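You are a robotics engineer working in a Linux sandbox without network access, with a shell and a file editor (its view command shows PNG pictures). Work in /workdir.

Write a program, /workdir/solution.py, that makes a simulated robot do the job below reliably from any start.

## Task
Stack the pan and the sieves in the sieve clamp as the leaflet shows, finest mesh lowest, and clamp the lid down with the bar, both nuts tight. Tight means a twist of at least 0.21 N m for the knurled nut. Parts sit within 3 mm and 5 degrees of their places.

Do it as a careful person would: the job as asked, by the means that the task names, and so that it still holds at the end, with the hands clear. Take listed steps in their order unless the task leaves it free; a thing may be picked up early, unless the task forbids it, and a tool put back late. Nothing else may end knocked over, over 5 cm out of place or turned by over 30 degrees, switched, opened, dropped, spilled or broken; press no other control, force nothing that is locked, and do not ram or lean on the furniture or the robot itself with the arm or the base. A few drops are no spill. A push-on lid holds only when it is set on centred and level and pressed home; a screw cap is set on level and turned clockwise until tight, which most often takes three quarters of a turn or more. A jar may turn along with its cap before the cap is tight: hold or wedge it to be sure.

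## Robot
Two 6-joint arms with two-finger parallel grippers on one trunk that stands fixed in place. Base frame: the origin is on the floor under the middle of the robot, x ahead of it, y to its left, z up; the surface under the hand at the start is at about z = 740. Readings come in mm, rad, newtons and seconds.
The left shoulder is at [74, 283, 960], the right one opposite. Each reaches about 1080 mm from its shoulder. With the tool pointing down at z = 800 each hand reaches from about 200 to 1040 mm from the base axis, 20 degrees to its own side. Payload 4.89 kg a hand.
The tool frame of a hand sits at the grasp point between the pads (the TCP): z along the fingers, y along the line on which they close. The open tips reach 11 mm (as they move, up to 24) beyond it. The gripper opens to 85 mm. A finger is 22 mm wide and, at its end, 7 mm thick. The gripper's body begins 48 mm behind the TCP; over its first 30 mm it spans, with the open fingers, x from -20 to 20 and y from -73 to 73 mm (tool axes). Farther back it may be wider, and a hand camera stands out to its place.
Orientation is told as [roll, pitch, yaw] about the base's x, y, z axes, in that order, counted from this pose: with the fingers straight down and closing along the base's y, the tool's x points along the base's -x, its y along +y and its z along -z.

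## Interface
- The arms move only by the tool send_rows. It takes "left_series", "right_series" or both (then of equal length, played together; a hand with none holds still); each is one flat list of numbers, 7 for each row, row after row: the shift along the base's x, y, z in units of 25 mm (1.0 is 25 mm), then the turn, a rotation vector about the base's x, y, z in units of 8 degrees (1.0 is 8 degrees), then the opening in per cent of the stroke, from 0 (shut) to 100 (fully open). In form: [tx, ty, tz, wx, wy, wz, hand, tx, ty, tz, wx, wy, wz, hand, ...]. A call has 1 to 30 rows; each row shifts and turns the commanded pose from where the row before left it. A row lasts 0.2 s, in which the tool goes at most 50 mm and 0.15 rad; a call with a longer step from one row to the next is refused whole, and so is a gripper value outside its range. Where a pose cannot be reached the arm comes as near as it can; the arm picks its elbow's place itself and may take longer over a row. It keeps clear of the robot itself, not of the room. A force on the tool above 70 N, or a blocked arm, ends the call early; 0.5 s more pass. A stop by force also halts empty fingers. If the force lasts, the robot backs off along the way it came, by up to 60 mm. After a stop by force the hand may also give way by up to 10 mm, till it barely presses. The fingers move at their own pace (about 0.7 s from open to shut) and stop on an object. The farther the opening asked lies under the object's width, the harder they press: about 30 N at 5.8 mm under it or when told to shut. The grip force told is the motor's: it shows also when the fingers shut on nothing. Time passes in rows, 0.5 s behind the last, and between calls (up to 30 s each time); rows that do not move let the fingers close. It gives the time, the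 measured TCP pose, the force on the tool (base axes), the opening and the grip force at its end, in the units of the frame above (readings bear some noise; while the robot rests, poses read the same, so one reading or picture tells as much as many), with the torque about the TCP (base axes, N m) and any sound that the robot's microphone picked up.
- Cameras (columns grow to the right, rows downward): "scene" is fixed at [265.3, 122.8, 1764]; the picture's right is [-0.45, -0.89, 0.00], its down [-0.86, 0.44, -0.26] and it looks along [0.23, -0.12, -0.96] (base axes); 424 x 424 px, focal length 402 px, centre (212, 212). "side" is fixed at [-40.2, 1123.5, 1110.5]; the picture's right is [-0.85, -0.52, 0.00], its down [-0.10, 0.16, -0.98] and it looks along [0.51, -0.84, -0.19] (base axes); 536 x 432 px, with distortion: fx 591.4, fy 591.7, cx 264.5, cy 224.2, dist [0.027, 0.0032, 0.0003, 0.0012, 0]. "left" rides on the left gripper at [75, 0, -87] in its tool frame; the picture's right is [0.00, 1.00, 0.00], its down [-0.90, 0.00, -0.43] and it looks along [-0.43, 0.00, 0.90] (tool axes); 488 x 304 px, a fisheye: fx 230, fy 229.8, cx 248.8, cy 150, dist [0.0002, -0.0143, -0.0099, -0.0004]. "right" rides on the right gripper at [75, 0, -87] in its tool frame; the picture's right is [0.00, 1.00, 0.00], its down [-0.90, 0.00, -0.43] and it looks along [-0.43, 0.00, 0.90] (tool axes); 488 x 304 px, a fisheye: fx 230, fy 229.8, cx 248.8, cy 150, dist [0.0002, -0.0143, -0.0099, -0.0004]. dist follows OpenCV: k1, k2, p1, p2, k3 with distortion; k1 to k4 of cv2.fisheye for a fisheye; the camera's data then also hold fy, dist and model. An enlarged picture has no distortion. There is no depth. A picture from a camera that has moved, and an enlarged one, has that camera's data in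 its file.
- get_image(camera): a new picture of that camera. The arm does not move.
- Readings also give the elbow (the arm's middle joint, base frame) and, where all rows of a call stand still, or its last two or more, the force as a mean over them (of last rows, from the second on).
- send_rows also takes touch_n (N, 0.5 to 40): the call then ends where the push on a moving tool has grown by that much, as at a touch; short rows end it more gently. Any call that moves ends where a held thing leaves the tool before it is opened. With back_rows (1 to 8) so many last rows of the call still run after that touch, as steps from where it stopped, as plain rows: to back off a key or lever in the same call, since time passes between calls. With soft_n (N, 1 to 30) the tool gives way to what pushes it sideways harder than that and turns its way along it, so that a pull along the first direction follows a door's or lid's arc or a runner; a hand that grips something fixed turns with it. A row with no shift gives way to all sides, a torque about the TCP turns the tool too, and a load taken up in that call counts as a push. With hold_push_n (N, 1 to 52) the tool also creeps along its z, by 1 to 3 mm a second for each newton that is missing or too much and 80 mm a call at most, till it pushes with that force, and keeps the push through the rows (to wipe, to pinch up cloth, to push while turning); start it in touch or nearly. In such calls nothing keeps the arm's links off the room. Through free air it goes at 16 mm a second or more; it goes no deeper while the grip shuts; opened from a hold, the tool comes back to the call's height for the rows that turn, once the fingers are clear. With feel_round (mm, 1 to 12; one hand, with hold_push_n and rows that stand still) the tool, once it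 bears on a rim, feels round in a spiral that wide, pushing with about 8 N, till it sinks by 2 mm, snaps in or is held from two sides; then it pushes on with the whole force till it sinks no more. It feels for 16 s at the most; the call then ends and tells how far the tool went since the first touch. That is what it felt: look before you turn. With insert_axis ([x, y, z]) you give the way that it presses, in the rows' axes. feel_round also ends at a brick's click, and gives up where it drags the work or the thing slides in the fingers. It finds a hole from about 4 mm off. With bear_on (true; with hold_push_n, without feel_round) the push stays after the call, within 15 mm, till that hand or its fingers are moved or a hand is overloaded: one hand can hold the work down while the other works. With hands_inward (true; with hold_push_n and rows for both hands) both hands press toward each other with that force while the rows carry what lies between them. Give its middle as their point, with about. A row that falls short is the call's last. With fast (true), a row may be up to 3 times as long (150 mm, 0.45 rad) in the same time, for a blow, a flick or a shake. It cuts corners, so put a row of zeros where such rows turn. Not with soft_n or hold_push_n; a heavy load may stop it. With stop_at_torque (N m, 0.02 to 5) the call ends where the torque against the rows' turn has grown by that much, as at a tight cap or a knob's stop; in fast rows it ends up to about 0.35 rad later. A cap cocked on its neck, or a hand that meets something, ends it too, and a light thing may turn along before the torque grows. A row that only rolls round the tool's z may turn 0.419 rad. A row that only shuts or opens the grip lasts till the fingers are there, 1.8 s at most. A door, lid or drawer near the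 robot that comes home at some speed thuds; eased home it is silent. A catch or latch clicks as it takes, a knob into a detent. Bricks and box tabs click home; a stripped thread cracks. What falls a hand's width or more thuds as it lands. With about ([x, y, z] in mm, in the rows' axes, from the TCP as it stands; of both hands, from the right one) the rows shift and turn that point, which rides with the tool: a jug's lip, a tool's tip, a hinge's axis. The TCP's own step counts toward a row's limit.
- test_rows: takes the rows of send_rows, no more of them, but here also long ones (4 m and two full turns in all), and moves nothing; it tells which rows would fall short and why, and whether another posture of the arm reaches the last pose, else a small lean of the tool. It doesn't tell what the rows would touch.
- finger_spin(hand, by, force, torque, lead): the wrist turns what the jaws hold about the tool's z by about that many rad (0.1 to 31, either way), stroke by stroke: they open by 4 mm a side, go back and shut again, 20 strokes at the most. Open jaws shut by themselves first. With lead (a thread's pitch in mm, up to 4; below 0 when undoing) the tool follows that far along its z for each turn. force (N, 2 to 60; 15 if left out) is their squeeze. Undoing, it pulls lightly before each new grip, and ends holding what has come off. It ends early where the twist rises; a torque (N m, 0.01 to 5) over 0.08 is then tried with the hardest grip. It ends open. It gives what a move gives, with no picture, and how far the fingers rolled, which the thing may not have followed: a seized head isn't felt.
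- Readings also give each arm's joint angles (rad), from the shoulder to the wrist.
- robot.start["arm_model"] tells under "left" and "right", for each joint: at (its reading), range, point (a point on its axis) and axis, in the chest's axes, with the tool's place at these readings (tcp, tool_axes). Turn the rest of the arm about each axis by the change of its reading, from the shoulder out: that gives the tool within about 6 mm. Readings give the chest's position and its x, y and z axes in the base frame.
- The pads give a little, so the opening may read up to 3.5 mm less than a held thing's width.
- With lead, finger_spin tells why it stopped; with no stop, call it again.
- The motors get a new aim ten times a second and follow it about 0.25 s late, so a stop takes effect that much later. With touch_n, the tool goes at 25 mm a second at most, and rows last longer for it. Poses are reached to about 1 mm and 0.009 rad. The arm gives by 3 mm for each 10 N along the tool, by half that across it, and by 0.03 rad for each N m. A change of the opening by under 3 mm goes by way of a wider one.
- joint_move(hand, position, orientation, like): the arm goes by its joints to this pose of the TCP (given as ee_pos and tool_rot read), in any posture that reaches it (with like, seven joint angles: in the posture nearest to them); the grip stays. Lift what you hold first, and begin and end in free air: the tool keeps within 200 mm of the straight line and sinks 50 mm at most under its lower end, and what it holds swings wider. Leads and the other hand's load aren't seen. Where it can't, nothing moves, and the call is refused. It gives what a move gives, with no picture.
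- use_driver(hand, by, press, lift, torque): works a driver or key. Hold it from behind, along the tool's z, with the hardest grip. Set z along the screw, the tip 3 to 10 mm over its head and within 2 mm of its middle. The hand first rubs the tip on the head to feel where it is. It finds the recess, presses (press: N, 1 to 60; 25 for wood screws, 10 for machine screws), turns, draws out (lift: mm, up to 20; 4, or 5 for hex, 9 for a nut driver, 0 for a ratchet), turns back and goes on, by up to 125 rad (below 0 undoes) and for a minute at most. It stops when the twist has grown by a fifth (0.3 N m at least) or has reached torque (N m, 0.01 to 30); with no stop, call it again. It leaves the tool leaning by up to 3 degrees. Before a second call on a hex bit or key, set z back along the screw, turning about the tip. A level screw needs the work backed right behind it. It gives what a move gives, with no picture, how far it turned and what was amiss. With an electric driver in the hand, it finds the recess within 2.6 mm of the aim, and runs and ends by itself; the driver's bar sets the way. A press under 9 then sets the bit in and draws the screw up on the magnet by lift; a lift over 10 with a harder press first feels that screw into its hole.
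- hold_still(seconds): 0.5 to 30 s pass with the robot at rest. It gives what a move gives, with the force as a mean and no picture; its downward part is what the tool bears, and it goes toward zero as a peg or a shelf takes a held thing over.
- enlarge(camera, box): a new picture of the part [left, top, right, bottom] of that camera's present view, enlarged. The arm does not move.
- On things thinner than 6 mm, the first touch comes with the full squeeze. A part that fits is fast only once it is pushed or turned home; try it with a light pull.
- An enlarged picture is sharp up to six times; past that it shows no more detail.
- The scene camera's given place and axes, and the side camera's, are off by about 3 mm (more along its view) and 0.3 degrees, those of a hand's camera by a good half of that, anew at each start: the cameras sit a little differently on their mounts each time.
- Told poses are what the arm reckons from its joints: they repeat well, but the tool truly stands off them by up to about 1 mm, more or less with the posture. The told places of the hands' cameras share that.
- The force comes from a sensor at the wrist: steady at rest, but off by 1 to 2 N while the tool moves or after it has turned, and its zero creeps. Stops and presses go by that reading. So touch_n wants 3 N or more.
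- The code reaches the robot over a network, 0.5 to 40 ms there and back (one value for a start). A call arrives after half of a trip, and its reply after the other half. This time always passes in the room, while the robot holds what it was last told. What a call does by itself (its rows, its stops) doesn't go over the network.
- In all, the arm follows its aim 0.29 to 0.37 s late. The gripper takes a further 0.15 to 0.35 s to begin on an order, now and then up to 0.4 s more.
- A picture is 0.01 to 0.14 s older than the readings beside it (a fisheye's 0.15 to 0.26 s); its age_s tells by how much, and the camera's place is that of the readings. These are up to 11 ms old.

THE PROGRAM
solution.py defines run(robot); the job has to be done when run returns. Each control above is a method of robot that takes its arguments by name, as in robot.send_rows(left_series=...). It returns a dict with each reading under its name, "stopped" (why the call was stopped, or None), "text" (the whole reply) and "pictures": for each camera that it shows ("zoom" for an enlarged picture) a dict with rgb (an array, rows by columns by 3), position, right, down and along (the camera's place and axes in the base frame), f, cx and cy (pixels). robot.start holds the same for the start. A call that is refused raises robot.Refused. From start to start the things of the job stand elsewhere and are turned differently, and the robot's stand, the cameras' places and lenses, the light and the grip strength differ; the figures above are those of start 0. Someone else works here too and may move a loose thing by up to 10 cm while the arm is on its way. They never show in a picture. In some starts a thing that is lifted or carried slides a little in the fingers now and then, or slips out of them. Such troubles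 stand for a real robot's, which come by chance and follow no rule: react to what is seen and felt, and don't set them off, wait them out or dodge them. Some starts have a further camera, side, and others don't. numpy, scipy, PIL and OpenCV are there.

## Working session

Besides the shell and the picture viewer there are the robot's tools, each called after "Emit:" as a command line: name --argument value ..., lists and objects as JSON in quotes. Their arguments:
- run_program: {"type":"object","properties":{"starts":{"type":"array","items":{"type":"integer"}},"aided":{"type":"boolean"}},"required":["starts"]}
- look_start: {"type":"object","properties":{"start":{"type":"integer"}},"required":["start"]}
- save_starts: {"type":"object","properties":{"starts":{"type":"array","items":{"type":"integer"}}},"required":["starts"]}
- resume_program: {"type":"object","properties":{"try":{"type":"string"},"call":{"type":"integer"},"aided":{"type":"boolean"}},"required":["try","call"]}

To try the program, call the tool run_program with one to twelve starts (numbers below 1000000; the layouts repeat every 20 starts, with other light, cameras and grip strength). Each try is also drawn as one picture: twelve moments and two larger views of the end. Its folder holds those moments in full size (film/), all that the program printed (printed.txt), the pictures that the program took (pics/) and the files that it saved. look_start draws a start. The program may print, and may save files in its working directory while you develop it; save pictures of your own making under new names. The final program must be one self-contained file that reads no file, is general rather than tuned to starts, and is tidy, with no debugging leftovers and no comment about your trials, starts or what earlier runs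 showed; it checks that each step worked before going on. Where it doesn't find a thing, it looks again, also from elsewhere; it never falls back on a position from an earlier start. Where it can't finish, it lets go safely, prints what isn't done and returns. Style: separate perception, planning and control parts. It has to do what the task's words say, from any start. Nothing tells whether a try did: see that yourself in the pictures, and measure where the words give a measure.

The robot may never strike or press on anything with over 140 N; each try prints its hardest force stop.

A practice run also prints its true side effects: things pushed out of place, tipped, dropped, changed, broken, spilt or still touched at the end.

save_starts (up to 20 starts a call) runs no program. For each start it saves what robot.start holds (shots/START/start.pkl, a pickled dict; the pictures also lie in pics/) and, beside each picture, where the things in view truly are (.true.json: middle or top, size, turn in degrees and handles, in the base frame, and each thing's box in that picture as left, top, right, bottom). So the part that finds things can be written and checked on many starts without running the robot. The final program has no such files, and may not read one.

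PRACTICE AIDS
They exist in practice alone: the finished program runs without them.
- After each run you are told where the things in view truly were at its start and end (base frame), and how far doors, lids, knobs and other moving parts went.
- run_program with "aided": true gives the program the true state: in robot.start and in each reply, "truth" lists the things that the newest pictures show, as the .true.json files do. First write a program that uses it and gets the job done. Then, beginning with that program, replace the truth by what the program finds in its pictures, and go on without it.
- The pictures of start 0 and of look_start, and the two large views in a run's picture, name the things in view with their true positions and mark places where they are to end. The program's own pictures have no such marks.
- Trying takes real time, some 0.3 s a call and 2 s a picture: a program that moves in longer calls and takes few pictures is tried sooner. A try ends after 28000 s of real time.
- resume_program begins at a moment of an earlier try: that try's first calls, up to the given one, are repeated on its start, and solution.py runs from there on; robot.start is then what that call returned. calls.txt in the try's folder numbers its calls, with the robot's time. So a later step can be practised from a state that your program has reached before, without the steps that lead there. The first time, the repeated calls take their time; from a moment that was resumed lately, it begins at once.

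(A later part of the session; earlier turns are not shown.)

```bash
cd /workdir && ls && wc -l src/*.py && cat src/10_geometry.py src/20_shapes.py
```

```text
__pycache__
build.sh
dev.py
ex
pics
runs
sheet.py
shots
solution.py
src
start0
truth.py
v
  194 src/10_geometry.py
  127 src/20_shapes.py
  180 src/30_fit.py
  126 src/40_survey.py
  294 src/50_planning.py
  128 src/60_hand.py
  343 src/70_job.py
 1392 total
import itertools
from dataclasses import dataclass, field, replace

import cv2
import numpy as np
from scipy.optimize import linear_sum_assignment
from scipy.spatial.transform import Rotation

# ======================================================================================
# Geometry (mm and rad throughout)
# ======================================================================================

UP = np.array([0.0, 0.0, 1.0])
DEG = np.pi / 180


def turn(vector):
    """Rotation matrix (or matrices) of a rotation vector."""
    return Rotation.from_rotvec(vector).as_matrix()


def unit(vector):
    return vector / np.maximum(np.linalg.norm(vector, axis=-1, keepdims=True), 1e-9)


def wrap(angle, period=2 * np.pi):
    return (angle + period / 2) % period - period / 2


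def heading(angle):
    return np.array([np.cos(angle), np.sin(angle), 0.0])


def lean_to(axis):
    """The level rotation vector that takes the vertical to this axis."""
    pivot = np.cross(UP, axis)
    if np.linalg.norm(pivot) < 1e-9:
        return np.array([0.0 if axis[2] > 0 else np.pi, 0.0, 0.0])
    return unit(pivot) * np.arccos(np.clip(axis[2], -1, 1))


@dataclass
class Frame:
    """A rigid pose: the origin p and the axes, which are the columns of R."""
    p: np.ndarray
    R: np.ndarray = field(default_factory=lambda: np.eye(3))

    @staticmethod
    def upright(x, y, z, yaw=0.0):
        return Frame(np.array([x, y, z], float), turn(UP * yaw))

    def __matmul__(self, other):
        return Frame(self.p + self.R @ other.p, self.R @ other.R)

    def inverse(self):
        return Frame(-self.R.T @ self.p, self.R.T)

    def to_world(self, points):
        return self.p + np.asarray(points, float) @ self.R.T

    def to_local(self, points):
        return (np.asarray(points, float) - self.p) @ self.R

    def shifted(self, offset):
        return Frame(self.p + offset, self.R)

    def nudged(self, step):
        """Shifted by step[:3] and turned about its origin by step[3:], in world axes."""
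        return Frame(self.p + step[:3], turn(step[3:]) @ self.R)

    def spun(self, angle):
        """Turned about its own z axis."""
        return Frame(self.p, self.R @ turn(UP * angle))

    def raised(self, height):
        """Shifted along its own z axis."""
        return self.shifted(self.axis * height)

    @property
    def axis(self):
        return self.R[:, 2]

    @property
    def tilt(self):
        return np.arccos(np.clip(self.R[2, 2], -1, 1))

    @property
    def yaw(self):
        level = turn(-lean_to(self.axis)) @ self.R
        return np.arctan2(level[1, 0], level[0, 0])


@dataclass
class Solid:
    """An upright cylinder (size: radius) or box (size: half lengths), with bores (x, y, radius)."""
    size: object
    z0: float
    z1: float
    x: float = 0.0
    y: float = 0.0
    bores: tuple = ()

    def distance(self, points):
        """Signed distance from the solid, its bores filled."""
        d = points - [self.x, self.y, (self.z0 + self.z1) / 2]
        along = np.abs(d[..., 2]) - (self.z1 - self.z0) / 2
        if np.isscalar(self.size):
            q = np.stack([np.hypot(d[..., 0], d[..., 1]) - self.size, along], -1)
        else:
            q = np.concatenate([np.abs(d[..., :2]) - self.size, along[..., None]], -1)
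        return np.linalg.norm(np.maximum(q, 0), axis=-1) + np.minimum(q.max(-1), 0)

    def hides(self, points, eye, grow):
        """Which points are hidden from the eye by this solid, grown by that much all round."""
        start = points - [self.x, self.y, 0]
        length = np.linalg.norm(eye - points, axis=1)
        way = (eye - points) / length[:, None]

        def slab(i, low, high):
            rate = np.where(np.abs(way[:, i]) < 1e-9, 1e-9, way[:, i])
            a, b = (low - start[:, i]) / rate, (high - start[:, i]) / rate
            return np.minimum(a, b), np.maximum(a, b)

        def tube(x, y, radius):
            s = start[:, :2] - [x, y]
            a = np.maximum((way[:, :2] ** 2).sum(1), 1e-9)
            b = (s * way[:, :2]).sum(1)
            root = np.sqrt(np.maximum(b * b - a * ((s * s).sum(1) - radius ** 2), 0))
            return (-b - root) / a, (-b + root) / a

        spans = [(0 * length, length), slab(2, self.z0 - grow, self.z1 + grow)]
        if np.isscalar(self.size):
            spans.append(tube(0, 0, self.size + grow))
        else:
            spans += [slab(i, -half - grow, half + grow) for i, half in enumerate(self.size)]
        low, high = np.max([s[0] for s in spans], 0), np.min([s[1] for s in spans], 0)
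        inside = np.maximum(high - low, 0)
        for x, y, radius in self.bores:
            a, b = tube(x, y, radius - grow)
            inside -= np.maximum(np.minimum(high, b) - np.maximum(low, a), 0)
        return inside > 0.05


@dataclass
class Shape:
    """A thing's solids, and the edges by which it is recognised."""
    solids: list
    circles: list = ()     # (x, y, z, radius), level
    lines: list = ()       # (from, to)
    walls: list = ()       # (x, y, z0, z1, radius): upright cylinders, seen by their outlines
    spacing: float = 3.0

    def edges(self, eye):
        """Points on the edges that can be seen from the eye, and the edges' directions there."""
        lines = [np.array(line, float) for line in self.lines]
        for x, y, z0, z1, radius in self.walls:
            reach = np.hypot(eye[0] - x, eye[1] - y)
            if reach > radius + 1:
                for side in (-1, 1):
                    angle = np.arctan2(eye[1] - y, eye[0] - x) + side * np.arccos(radius / reach)
                    foot = [x, y, 0] + radius * heading(angle)
                    lines.append(np.array([foot + UP * z0, foot + UP * z1]))
        points, ways = [], []
        for a, b in lines:
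            n = max(1, int(np.linalg.norm(b - a) / self.spacing))
            points.append(a + np.outer((np.arange(n) + 0.5) / n, b - a))
            ways.append(np.tile(unit(b - a), (n, 1)))
        for x, y, z, radius in self.circles:
            spokes = ring(1.0, 0.0, max(16, int(2 * np.pi * radius / self.spacing)))
            points.append([x, y, z] + radius * spokes)
            ways.append(np.cross(UP, spokes))
        points, ways = np.vstack(points), np.vstack(ways)
        seen = ~self.hides(points, eye, -0.3)
        return points[seen], ways[seen]

    def hides(self, points, eye, grow):
        hidden = np.zeros(len(points), bool)
        for solid in self.solids:
            hidden |= solid.hides(points, eye, grow)
        return hidden


def outline(half_x, half_y, z):
    """The four sides of a level rectangle."""
    corners = [(half_x, half_y, z), (-half_x, half_y, z), (-half_x, -half_y, z), (half_x, -half_y, z)]
    return list(zip(corners, corners[1:] + corners[:1]))


def ring(radius, z, count):
    """Points evenly spread round a level circle."""
    angles = np.linspace(0, 2 * np.pi, count, endpoint=False)
    return np.stack([radius * np.cos(angles), radius * np.sin(angles), np.full(count, z)], 1)


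# ======================================================================================
# The things of the job. A thing's frame lies in the middle of its top face.
# ======================================================================================

TABLE_Z = 740.0
TABLE_HALF = np.array([430.0, 625.0, 0.0])
PLATE_HEIGHT = 18.0
ROD_X, ROD_HEIGHT = 62.0, 188.0
THREAD_PITCH = 1.25

SIEVE = Shape(
    [Solid(38, -22, 0, bores=((0, 0, 35),)), Solid(34.5, -28, -22)],
    circles=[(0, 0, 0, 38), (0, 0, 0, 35), (0, 0, -22, 38), (0, 0, -28, 34.5)],
    walls=[(0, 0, -22, 0, 38)])
LID = Shape(
    [Solid(38, -3, 0), Solid(34.5, -9, -3), Solid(8, 0, 25)],
    circles=[(0, 0, 0, 38), (0, 0, -3, 38), (0, 0, 25, 8)],
    walls=[(0, 0, 2, 25, 8)])
BAR_HOLES = ((-ROD_X, 0, 5.25), (0, 0, 10), (ROD_X, 0, 5.25))
BAR = Shape(
    [Solid((76, 15), -12, 0, bores=BAR_HOLES)],
    circles=[(x, y, 0, radius) for x, y, radius in BAR_HOLES],
    lines=outline(76, 15, 0) + outline(76, 15, -12))
NUT = Shape(
    [Solid(15, -11, 0, bores=((0, 0, 4.3),)), Solid(9, -17, -11)],
    circles=[(0, 0, 0, 15), (0, 0, -11, 15), (0, 0, 0, 4.3)],
    walls=[(0, 0, -11, 0, 15)], spacing=1.5)
RODS = [Solid(4, 0, ROD_HEIGHT, x=side * ROD_X) for side in (-1, 1)]
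CLAMP = Shape(
    [Solid((85, 58), -14, 0), Solid(40, 0, 5.5, bores=((0, 0, 35),)), *RODS],
    circles=[(0, 0, 5.5, 40), (0, 0, 5.5, 35)],
    lines=outline(85, 58, 0) + outline(85, 58, -14),
    walls=[(side * ROD_X, 0, 10, 168, 4) for side in (-1, 1)], spacing=4)
ROD_TIP = Shape(
    [Solid(3.1, -3, 0), Solid(4, -40, -3)],
    circles=[(0, 0, 0, 3.1), (0, 0, -3, 4)],
    walls=[(0, 0, -13, -3, 4)], spacing=0.7)
TRAY = Shape(
    [Solid((165, 122.5), -11, -7)]
    + [Solid((165, 2), -7, 0, y=side * 120.5) for side in (-1, 1)]
    + [Solid((2, 122.5), -7, 0, x=side * 163) for side in (-1, 1)],
    lines=outline(165, 122.5, 0), spacing=8)
TABLE = Shape([], lines=outline(*TABLE_HALF), spacing=4)

# The leaflet's frame lies in its sheet, in the middle of the lower edge, with x up the sheet.
LEAFLET_LEAN = turn([0, -60 * DEG, 0])
LEAFLET = Shape(
    [Solid((150, 210), -3, 0, x=150)],
    lines=[((x, -210, 0), (x, 210, 0)) for x in (0, 95, 182, 269, 300)]
    + [((0, y, 0), (300, y, 0)) for y in (-210, 210)]
    + [((95, y, 0), (269, y, 0)) for y in (-121, -40, 40, 121)], spacing=10)
LEAFLET_BULK = Solid((150, 210), -70, 0, x=150)


@dataclass(eq=False)
class Kind:
    """What is alike for things of one shape."""
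    shape: Shape
    height: float           # of the frame over the thing's underside
    radius: float           # of a sphere that holds the thing
    patches: np.ndarray     # points on its surface at which its colour is read
    period: float = 0.0     # of its look as it is turned; 0 if it is round
    width: float = 0.0      # between the pads
    opening: float = 0.0    # of the fingers round it
    grip_depth: float = 0.0  # of the fingertips under the frame


SIEVE_KIND = Kind(SIEVE, 28, 46, ring(36.5, 0, 48), width=76, opening=85, grip_depth=15)
LID_KIND = Kind(LID, 9, 44, ring(34, 0, 24), width=16, opening=36, grip_depth=-5)
BAR_KIND = Kind(BAR, 12, 80, np.array([(x, y, 0) for x in (-45, -30, 30, 45) for y in (-7, 0, 7)]),
                period=np.pi, width=30, opening=40, grip_depth=8)
NUT_KIND = Kind(NUT, 17, 24, ring(10, 0, 16), width=30, opening=42, grip_depth=9)
CLAMP_KIND = Kind(CLAMP, PLATE_HEIGHT, 110, ring(1, 0, 24) * [78, 52, 0], period=np.pi)
TRAY_KIND = Kind(TRAY, 11, 210, np.array([(x, y, -7) for x in range(-140, 141, 40) for y in (-100, 0, 100)]),
                 period=np.pi)

SIEVES = ("pan", "purple sieve", "blue sieve", "green sieve", "yellow sieve", "orange sieve", "red sieve")
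NUTS = ("first nut", "second nut")
TRAYS = ("first tray", "second tray")
PARTS = (*SIEVES, "lid", "bar", *NUTS)
KINDS = {"clamp": CLAMP_KIND, **dict.fromkeys(SIEVES, SIEVE_KIND), "lid": LID_KIND, "bar": BAR_KIND,
         **dict.fromkeys(NUTS, NUT_KIND), **dict.fromkeys(TRAYS, TRAY_KIND)}

# Hue in degrees (None for grey) and log brightness, both against the table.
COLOURS = {"pan": (None, -0.9), "purple sieve": (-65, -0.55), "blue sieve": (-113, -0.55),
           "green sieve": (171, -0.55), "yellow sieve": (81, -0.3), "orange sieve": (57, -0.45),
           "red sieve": (31, -0.6), "lid": (None, 0.1), "bar": (None, -0.05), "clamp": (-140, -0.65),
           **dict.fromkeys(NUTS, (76, -0.5)), **dict.fromkeys(TRAYS, (None, -0.33))}

# Where the parts sit over the clamp's plate. A nut's seat is on the rod's tip, before it is turned.
NEST_DEPTH = 6.0
BAR_TOP = 174.0
NUT_DOWN = BAR_TOP + 17
SEATS = {**{name: Frame.upright(0, 0, 27 + 22 * level) for level, name in enumerate(SIEVES)},
         "lid": Frame.upright(0, 0, BAR_TOP - 12), "bar": Frame.upright(0, 0, BAR_TOP),
         **{name: Frame.upright(side * ROD_X, 0, ROD_HEIGHT + 11.3) for name, side in zip(NUTS, (1, -1))}}
LABEL_SPAN = 55 * DEG   # a sieve has two labels, on its +y and its -y side

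# ======================================================================================
# The gripper. Its frame lies at the TCP, with z back along the fingers and the camera at -x.
# ======================================================================================

FULL_OPENING = 85.0
CAMERA_PLACE = np.array([-75.0, 0.0, 87.0])
OPEN_FINGERS = Shape([], spacing=1.0, lines=[
    [(x, side * y, z) for x, y, z in line] for side in (-1, 1) for line in (
        [(11, 42.6, 25.5), (11, 42.6, -4)], [(5, 42.6, -10.9), (-5, 42.6, -10.9)],
        [(-11, 44, 25.5), (-11, 44, -5)], [(-11, 49.1, 25.5), (-11, 49.1, -3)],
        [(-11, 44.5, 26.55), (-11, 48.6, 26.55)],
        [(-10.25, 14.6, 48.6), (-10.25, 7.86, 48.6)], [(-10.25, 7.86, 48.6), (-10.25, 0, 50.7)])])


def tip_reach(opening):
    """How far the fingertips reach beyond the TCP."""
    return np.interp(opening, [0, 16, 30, 45, 60, 76, 85], [24, 24, 23.2, 21.6, 18.8, 14.5, 11])


def gripper_shape(opening):
    """What of the gripper can hide things from its own camera."""
    tip, solids = -tip_reach(opening), [Solid((12, 16), 48, 60), Solid(37.5, 56, 200)]
    for side in (-1, 1):
        solids += [Solid((11, 3.5), tip, tip + 38, y=side * (opening / 2 + 3.5)),
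                   Solid((8, 5), tip + 6, tip + 50, y=side * (opening / 2 + 11)),
                   Solid((20, 25), tip + 44, 93, y=side * (opening / 4 + 30))]
    return Shape(solids)
```

```bash
cd /workdir && cat src/30_fit.py src/40_survey.py
```

```text
# ======================================================================================
# Perception: fitting shapes to pictures
# ======================================================================================

def sample(image, uv):
    """Image values at sub-pixel places uv (..., 2)."""
    flat = uv.reshape(-1, 2).astype(np.float32)
    grid = np.zeros((-(-len(flat) // 512) * 512, 2), np.float32)
    grid[:len(flat)] = flat
    values = cv2.remap(image, grid.reshape(-1, 512, 2), None, cv2.INTER_LINEAR)
    return values.reshape(len(grid), -1)[:len(flat)].reshape(uv.shape[:-1] + image.shape[2:])


def blur(image, sigma):
    return cv2.GaussianBlur(image, (0, 0), sigma)


def edge_field(tone):
    """The edge direction at each pixel, as a vector at twice its angle whose length tends to one."""
    gx, gy = (cv2.Sobel(tone, cv2.CV_32F, dx, dy) / 8 for dx, dy in ((1, 0), (0, 1)))
    xx, yy, xy = (gx * gx).sum(2), (gy * gy).sum(2), (gx * gy).sum(2)
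    energy = xx + yy
    floor = max(8 * np.median(energy[energy > 0]), 0.02 ** 2)
    return np.dstack([xx - yy, 2 * xy]) / (energy + floor)[..., None]


def told_camera(picture):
    axes = np.column_stack([picture[name] for name in ("right", "down", "along")])
    return Frame(np.array(picture["position"], float), Rotation.from_matrix(axes).as_matrix())


class View:
    """A picture with its camera. `blockers` are the (shape, frame) pairs that may hide things in it."""

    def __init__(self, picture, camera=None, blockers=()):
        self.rgb = picture["rgb"]
        self.camera = camera or told_camera(picture)
        self.focal = np.array([picture["f"], picture.get("fy", picture["f"])])
        self.centre = np.array([picture["cx"], picture["cy"]]) - 0.5
        self.fisheye = picture["dist"] if picture.get("model") == "fisheye" else None
        self.size = np.array(self.rgb.shape[1::-1])
        self.blockers = list(blockers)
        self.smooth = blur(self.rgb.astype(np.float32) + 25, 0.8)
        self.tone = np.log(self.smooth)
        self.field = edge_field(self.tone)

    def project(self, points):
        local = self.camera.to_local(points)
        flat = local[..., :2] / np.maximum(local[..., 2:], 1e-3)
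        if self.fisheye is not None:
            radius = np.maximum(np.linalg.norm(flat, axis=-1, keepdims=True), 1e-9)
            angle = np.minimum(np.arctan(radius), 1.3)
            flat = flat / radius * angle * np.polyval([*self.fisheye[::-1], 1], angle ** 2)
        return self.centre + self.focal * flat

    def scale(self, point):
        """Pixels to the millimetre at this point."""
        return self.focal[0] / max(self.camera.to_local(point)[2], 1.0)

    def shows(self, points, border=3):
        uv = self.project(points)
        seen = ((uv > border) & (uv < self.size - 1 - border)).all(1)
        for shape, frame in self.blockers:
            seen &= ~shape.hides(frame.to_local(points), frame.to_local(self.camera.p), 1.0)
        return seen

    def edges(self, shape, frame, border=3):
        """The shape's visible edge points in world axes, and the edges' normals in the picture."""
        points, ways = shape.edges(frame.to_local(self.camera.p))
        points, ways = frame.to_world(points), ways @ frame.R.T
        seen = self.shows(points, border)
        points, ways = points[seen], ways[seen]
        along = unit(self.project(points + 0.1 * ways) - self.project(points))
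        return points, along[:, ::-1] * [1, -1]


@dataclass
class Fit:
    frame: Frame
    support: float   # the share of the visible edge points at which the pictures have an edge
    count: int       # how many edge points were visible

    def good(self, support=0.5, count=30):
        return self.support >= support and self.count >= count


def leeway(xy=0.0, z=0.0, tilt=0.0, yaw=0.0):
    """How far a pose may be off: shifts along x, y, z and turns about them."""
    return np.array([xy, xy, z, tilt, tilt, yaw], float)


def edge_scores(shape, frame, views, steps, softness):
    """How well the edges match the pictures for each of many small steps from this frame."""
    total, count = np.zeros(len(steps)), 0
    turns = turn(steps[:, 3:])
    for view in views:
        points, normals = view.edges(shape, frame, -np.abs(steps[:, :3]).max() * view.scale(frame.p))
        stride = max(1, len(points) // 160)
        points, normals = points[::stride], normals[::stride]
        if len(points):
            moved = frame.p + steps[:, None, :3] + (points - frame.p) @ turns.transpose(0, 2, 1)
            soft = blur(view.field, max(0.7, softness * view.scale(frame.p)))
            doubled = np.stack([normals[:, 0] ** 2 - normals[:, 1] ** 2, 2 * normals.prod(1)], 1)
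            total += (sample(soft, view.project(moved)) * doubled).sum((1, 2))
            count += len(points)
    return total / max(count, 1)


def search(shape, frame, views, spread, rng):
    """The best match within the spread about a frame, by random steps that narrow down."""
    lever = np.array([1, 1, 1, *[np.linalg.norm(shape.edges(UP * 500)[0], axis=1).mean()] * 3])
    steps = rng.uniform(-1, 1, (1500 if spread.max() < 30 else 12000, 6)) * spread
    for softness in np.geomspace(max(1.6, spread.max() / 50), 0.3, 6):
        steps[0] = 0
        best = steps[np.argsort(-edge_scores(shape, frame, views, steps, softness))[:20]]
        frame = frame.nudged(best[0])
        jitter = np.minimum(spread / 2, 1.3 * softness / lever)
        steps = (best - best[0])[rng.integers(len(best), size=400)] + rng.normal(size=(400, 6)) * jitter
    return frame


def edge_offsets(view, uv, normals, reach):
    """For each point, how far along its normal the likeliest edge lies (pixels), and how clear it is."""
    offsets = np.arange(-np.ceil(reach) - 2, np.ceil(reach) + 2.1, 0.5)
    line = uv[:, None] + offsets[:, None] * normals[:, None]
    along = (normals[:, ::-1] * [1, -1])[:, None]
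    profile = np.mean([sample(view.smooth, line + k * along) for k in (-2, -1, 0, 1, 2)], 0)
    slope = np.linalg.norm((profile[:, 2:] - profile[:, :-2]) / profile.mean(1, keepdims=True), axis=2)
    before, middle, after = slope[:, :-2], slope[:, 1:-1], slope[:, 2:]
    offsets = offsets[2:-2]
    clear = np.where((middle >= before) & (middle > after), middle / (middle + 0.03), 0)
    rows, best = np.arange(len(uv)), (clear * np.exp(-2 * (offsets / reach) ** 2)).argmax(1)
    a, b, c = before[rows, best], middle[rows, best], after[rows, best]
    fine = np.clip(0.25 * (a - c) / np.minimum(a - 2 * b + c, -1e-9), -0.25, 0.25)
    return offsets[best] + fine, clear[rows, best]


def refine(shape, frame, views, spread):
    """Robust least squares on the distances to the nearest edges; the spread acts as a weak prior."""
    free = spread > 0
    probes = np.diag([0.1] * 3 + [0.001] * 3)[free]
    total = np.zeros(free.sum())
    support = np.zeros(0)
    for reach in (2.0, 1.5, 1.2, 0.9, 0.7, 0.7, 0.7):
        rates, errors, weights, matches = [], [], [], []
        for view in views:
            points, normals = view.edges(shape, frame)
            if not len(points):
                continue
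            uv, scale = view.project(points), view.scale(frame.p)
            pixels = max(reach * scale, 2.5 * reach)
            offset, clear = edge_offsets(view, uv, normals, pixels)
            local = frame.to_local(points)
            rates.append(np.stack([((view.project(frame.nudged(probe).to_world(local)) - uv) * normals).sum(1)
                                   / probe.sum() for probe in probes], 1))
            errors.append(offset)
            weights.append(clear ** 2 * np.maximum(1 - (offset / pixels) ** 2, 0) ** 2)
            matches.append((np.abs(offset) < max(0.5 * scale, 1.2)) & (clear > 0.3))
        if not rates:
            break
        rates, errors, weights, support = map(np.concatenate, (rates, errors, weights, matches))
        prior = 4 / spread[free] ** 2
        change = np.linalg.solve(rates.T @ (rates * weights[:, None]) + np.diag(prior),
                                 rates.T @ (weights * errors) - prior * total)
        total += change
        step = np.zeros(6)
        step[free] = change
        frame = frame.nudged(step)
    return Fit(frame, support.mean() if len(support) else 0.0, len(support))


def fit_shape(shape, frame, views, spread, tries=2):
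    """Where the shape stands, within about the spread of this frame."""
    rng = np.random.default_rng(0)
    starts = [frame] + [search(shape, frame, views, spread, rng) for _ in range(tries)]
    return max((refine(shape, start, views, spread) for start in starts), key=lambda fit: fit.support)



# ======================================================================================
# Perception: finding the things on the table
# ======================================================================================

class Plan:
    """The edges that some views show on a level plane, on a grid whose rows run along x."""

    def __init__(self, views, low, high, z, cell=2.0):
        self.cell = cell
        self.points = np.stack(np.broadcast_arrays(
            np.arange(low[0], high[0], cell)[:, None], np.arange(low[1], high[1], cell), z), -1)
        self.field = np.zeros((*self.points.shape[:2], 2), np.float32)
        coarse, cover = self.points[::3, ::3], np.zeros(self.points.shape[:2], np.float32)
        for view in views:
            seen = view.shows(coarse.reshape(-1, 3)).reshape(coarse.shape[:2]).astype(np.uint8)
            seen = cv2.resize(cv2.erode(seen, np.ones((2, 2))), self.field.shape[1::-1]) > 0
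            if seen.any():
                box = tuple(slice(index.min(), index.max() + 1) for index in seen.nonzero())
                pixels = cell * view.scale(self.points[seen].mean(0))
                tone = sample(blur(view.tone, 0.3 * pixels), view.project(self.points[box]))
                self.field[box] += edge_field(tone) * seen[box][..., None]
                cover += seen
        self.field = blur(self.field / np.maximum(cover, 1)[..., None], 0.7)

    def match(self, shape, yaw):
        """For each cell, how well the shape's edges are met with the shape standing there."""
        points, ways = (values @ turn(UP * yaw).T for values in shape.edges(UP * 1e4))
        level = np.abs(ways[:, 2]) < 0.5
        cells, ways = np.round(points[level, :2] / self.cell).astype(int), ways[level]
        half = np.abs(cells).max(0)
        kernel = np.zeros((*(2 * half + 1), 2), np.float32)
        doubled = np.stack([ways[:, 0] ** 2 - ways[:, 1] ** 2, -2 * ways[:, 0] * ways[:, 1]], 1)
        np.add.at(kernel, tuple((cells + half).T), doubled / len(cells))
        return sum(cv2.filter2D(self.field[..., i], -1, kernel[..., i], borderType=cv2.BORDER_CONSTANT)
                   for i in (0, 1))

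    def candidates(self, shape, yaws, apart, count):
        """The best matches as (score, frame), no two of them nearer than `apart`."""
        scores = np.array([self.match(shape, yaw) for yaw in yaws])
        best, found = scores.max(0), []
        for _ in range(count):
            i, j = np.unravel_index(best.argmax(), best.shape)
            found.append((best[i, j], Frame.upright(*self.points[i, j], yaws[scores[:, i, j].argmax()])))
            cv2.circle(best, (int(j), int(i)), int(apart / self.cell), -1, -1)
        return found


def colour_of(kind, frame, views):
    """A thing's log colour against the grey of its surroundings, or None if it is not in view."""
    points, readings = frame.to_world(kind.patches), []
    for view in views:
        seen = points[view.shows(points)]
        if len(seen):
            grey = np.percentile(view.tone[::8, ::8].reshape(-1, 3), 70, axis=0)
            readings.append(sample(view.tone, view.project(seen)) - grey)
    return np.median(np.vstack(readings), 0) if readings else None


def colour_mismatch(name, colour):
    """How unlike this thing's colour a reading is; 0.4 lies between the two nearest sieves."""
    if colour is None:
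        return 9.0
    red, green, blue = colour
    chroma = np.array([red - green, (red + green - 2 * blue) / np.sqrt(3), 0])
    chroma = unit(chroma) * np.clip((np.linalg.norm(chroma) - 0.1) / 0.13, 0, 1)
    hue, brightness = COLOURS[name]
    expected = 0 if hue is None else heading(hue * DEG)
    return np.hypot(np.linalg.norm(chroma - expected), 0.5 * (colour.mean() - brightness))


def has_colour(name, frame, views):
    """Whether what stands there looks like this thing, and like no other of its kind."""
    colour = colour_of(KINDS[name], frame, views)
    best = min(colour_mismatch(other, colour) for other in KINDS if KINDS[other] is KINDS[name])
    return colour_mismatch(name, colour) <= min(best, 0.45)


def find_table(views):
    return Plan(views, (100, -1100), (1400, 1100), TABLE_Z, 4.0).candidates(TABLE, [0], 30, 1)[0][1]


def find_leaflet(view, table):
    back = table @ Frame(np.array([205.0, 0, 2]), LEAFLET_LEAN)
    fit = fit_shape(LEAFLET, back, [view], np.array([90, 330, 1, 0, 0, 0.14]))
    return fit.frame if fit.good(0.7, 100) else None


def find_things(names, views, table, taken):
    """The frames of those of the named things that the views show, away from the taken places."""
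    found = {}
    for kind in dict.fromkeys(KINDS[name] for name in names):
        wanted = [name for name in names if KINDS[name] is kind]
        plan = Plan(views, table.p - TABLE_HALF, table.p + TABLE_HALF, TABLE_Z + 2 + kind.height)
        yaws = np.arange(0, kind.period, 4.5 / kind.radius) if kind.period else [0.0]
        places = [] if kind is TRAY_KIND else [*taken, *(frame.p for frame in found.values())]
        spread = leeway(xy=12, yaw=0.05 * bool(kind.period))
        fits = [fit_shape(kind.shape, frame, views, spread, tries=1)
                for score, frame in plan.candidates(kind.shape, yaws, min(kind.radius, 60), len(wanted) + 9)
                if score > 0.45 and all(np.hypot(*(frame.p - p)[:2]) > min(0.6 * kind.radius, 30) for p in places)]
        fits = [fit for fit in fits if fit.good(0.55, 20)]
        colours = [colour_of(kind, fit.frame, views) for fit in fits]
        mismatch = np.array([[colour_mismatch(name, colour) for colour in colours] for name in wanted])
        cost = np.where(mismatch < 0.35, mismatch - [fit.support for fit in fits], 9)
        found.update({wanted[i]: fits[j].frame for i, j in zip(*linear_sum_assignment(cost)) if cost[i, j] < 9})
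    return found


def turned_to_labels(frame, view):
    """A sieve's frame turned so that its labels lie on its y axis, or None if no label shows."""
    spokes = ring(1.0, 0.0, 360)
    facing = (spokes * unit(frame.to_local(view.camera.p) * [1, 1, 0] - 38 * spokes)).sum(1)
    band = frame.to_world([38.2 * spokes - UP * depth for depth in (6.5, 8.5, 11, 13.5, 15.5)])
    weight = np.clip(facing - 0.12, 0, 0.5) * view.shows(band[0]) * view.shows(band[-1])
    whiteness = np.sort(sample(view.tone, view.project(band)).min(2), 0)[-2]
    plain = np.median(sample(view.tone, view.project(frame.to_world(SIEVE_KIND.patches))).min(1))
    white = np.clip((whiteness - plain - 0.2) / 0.12, -1, 1)
    angles = np.arange(360) * DEG
    yaws = angles[:180]
    labelled = np.abs(wrap(angles - yaws[:, None] - np.pi / 2, np.pi)) < LABEL_SPAN / 2
    score = labelled @ (weight * white)
    if weight.sum() < 10:
        return None
    likely = np.exp(score - score.max())
    return frame.spun(np.angle(likely @ np.exp(2j * yaws)) / 2)
```

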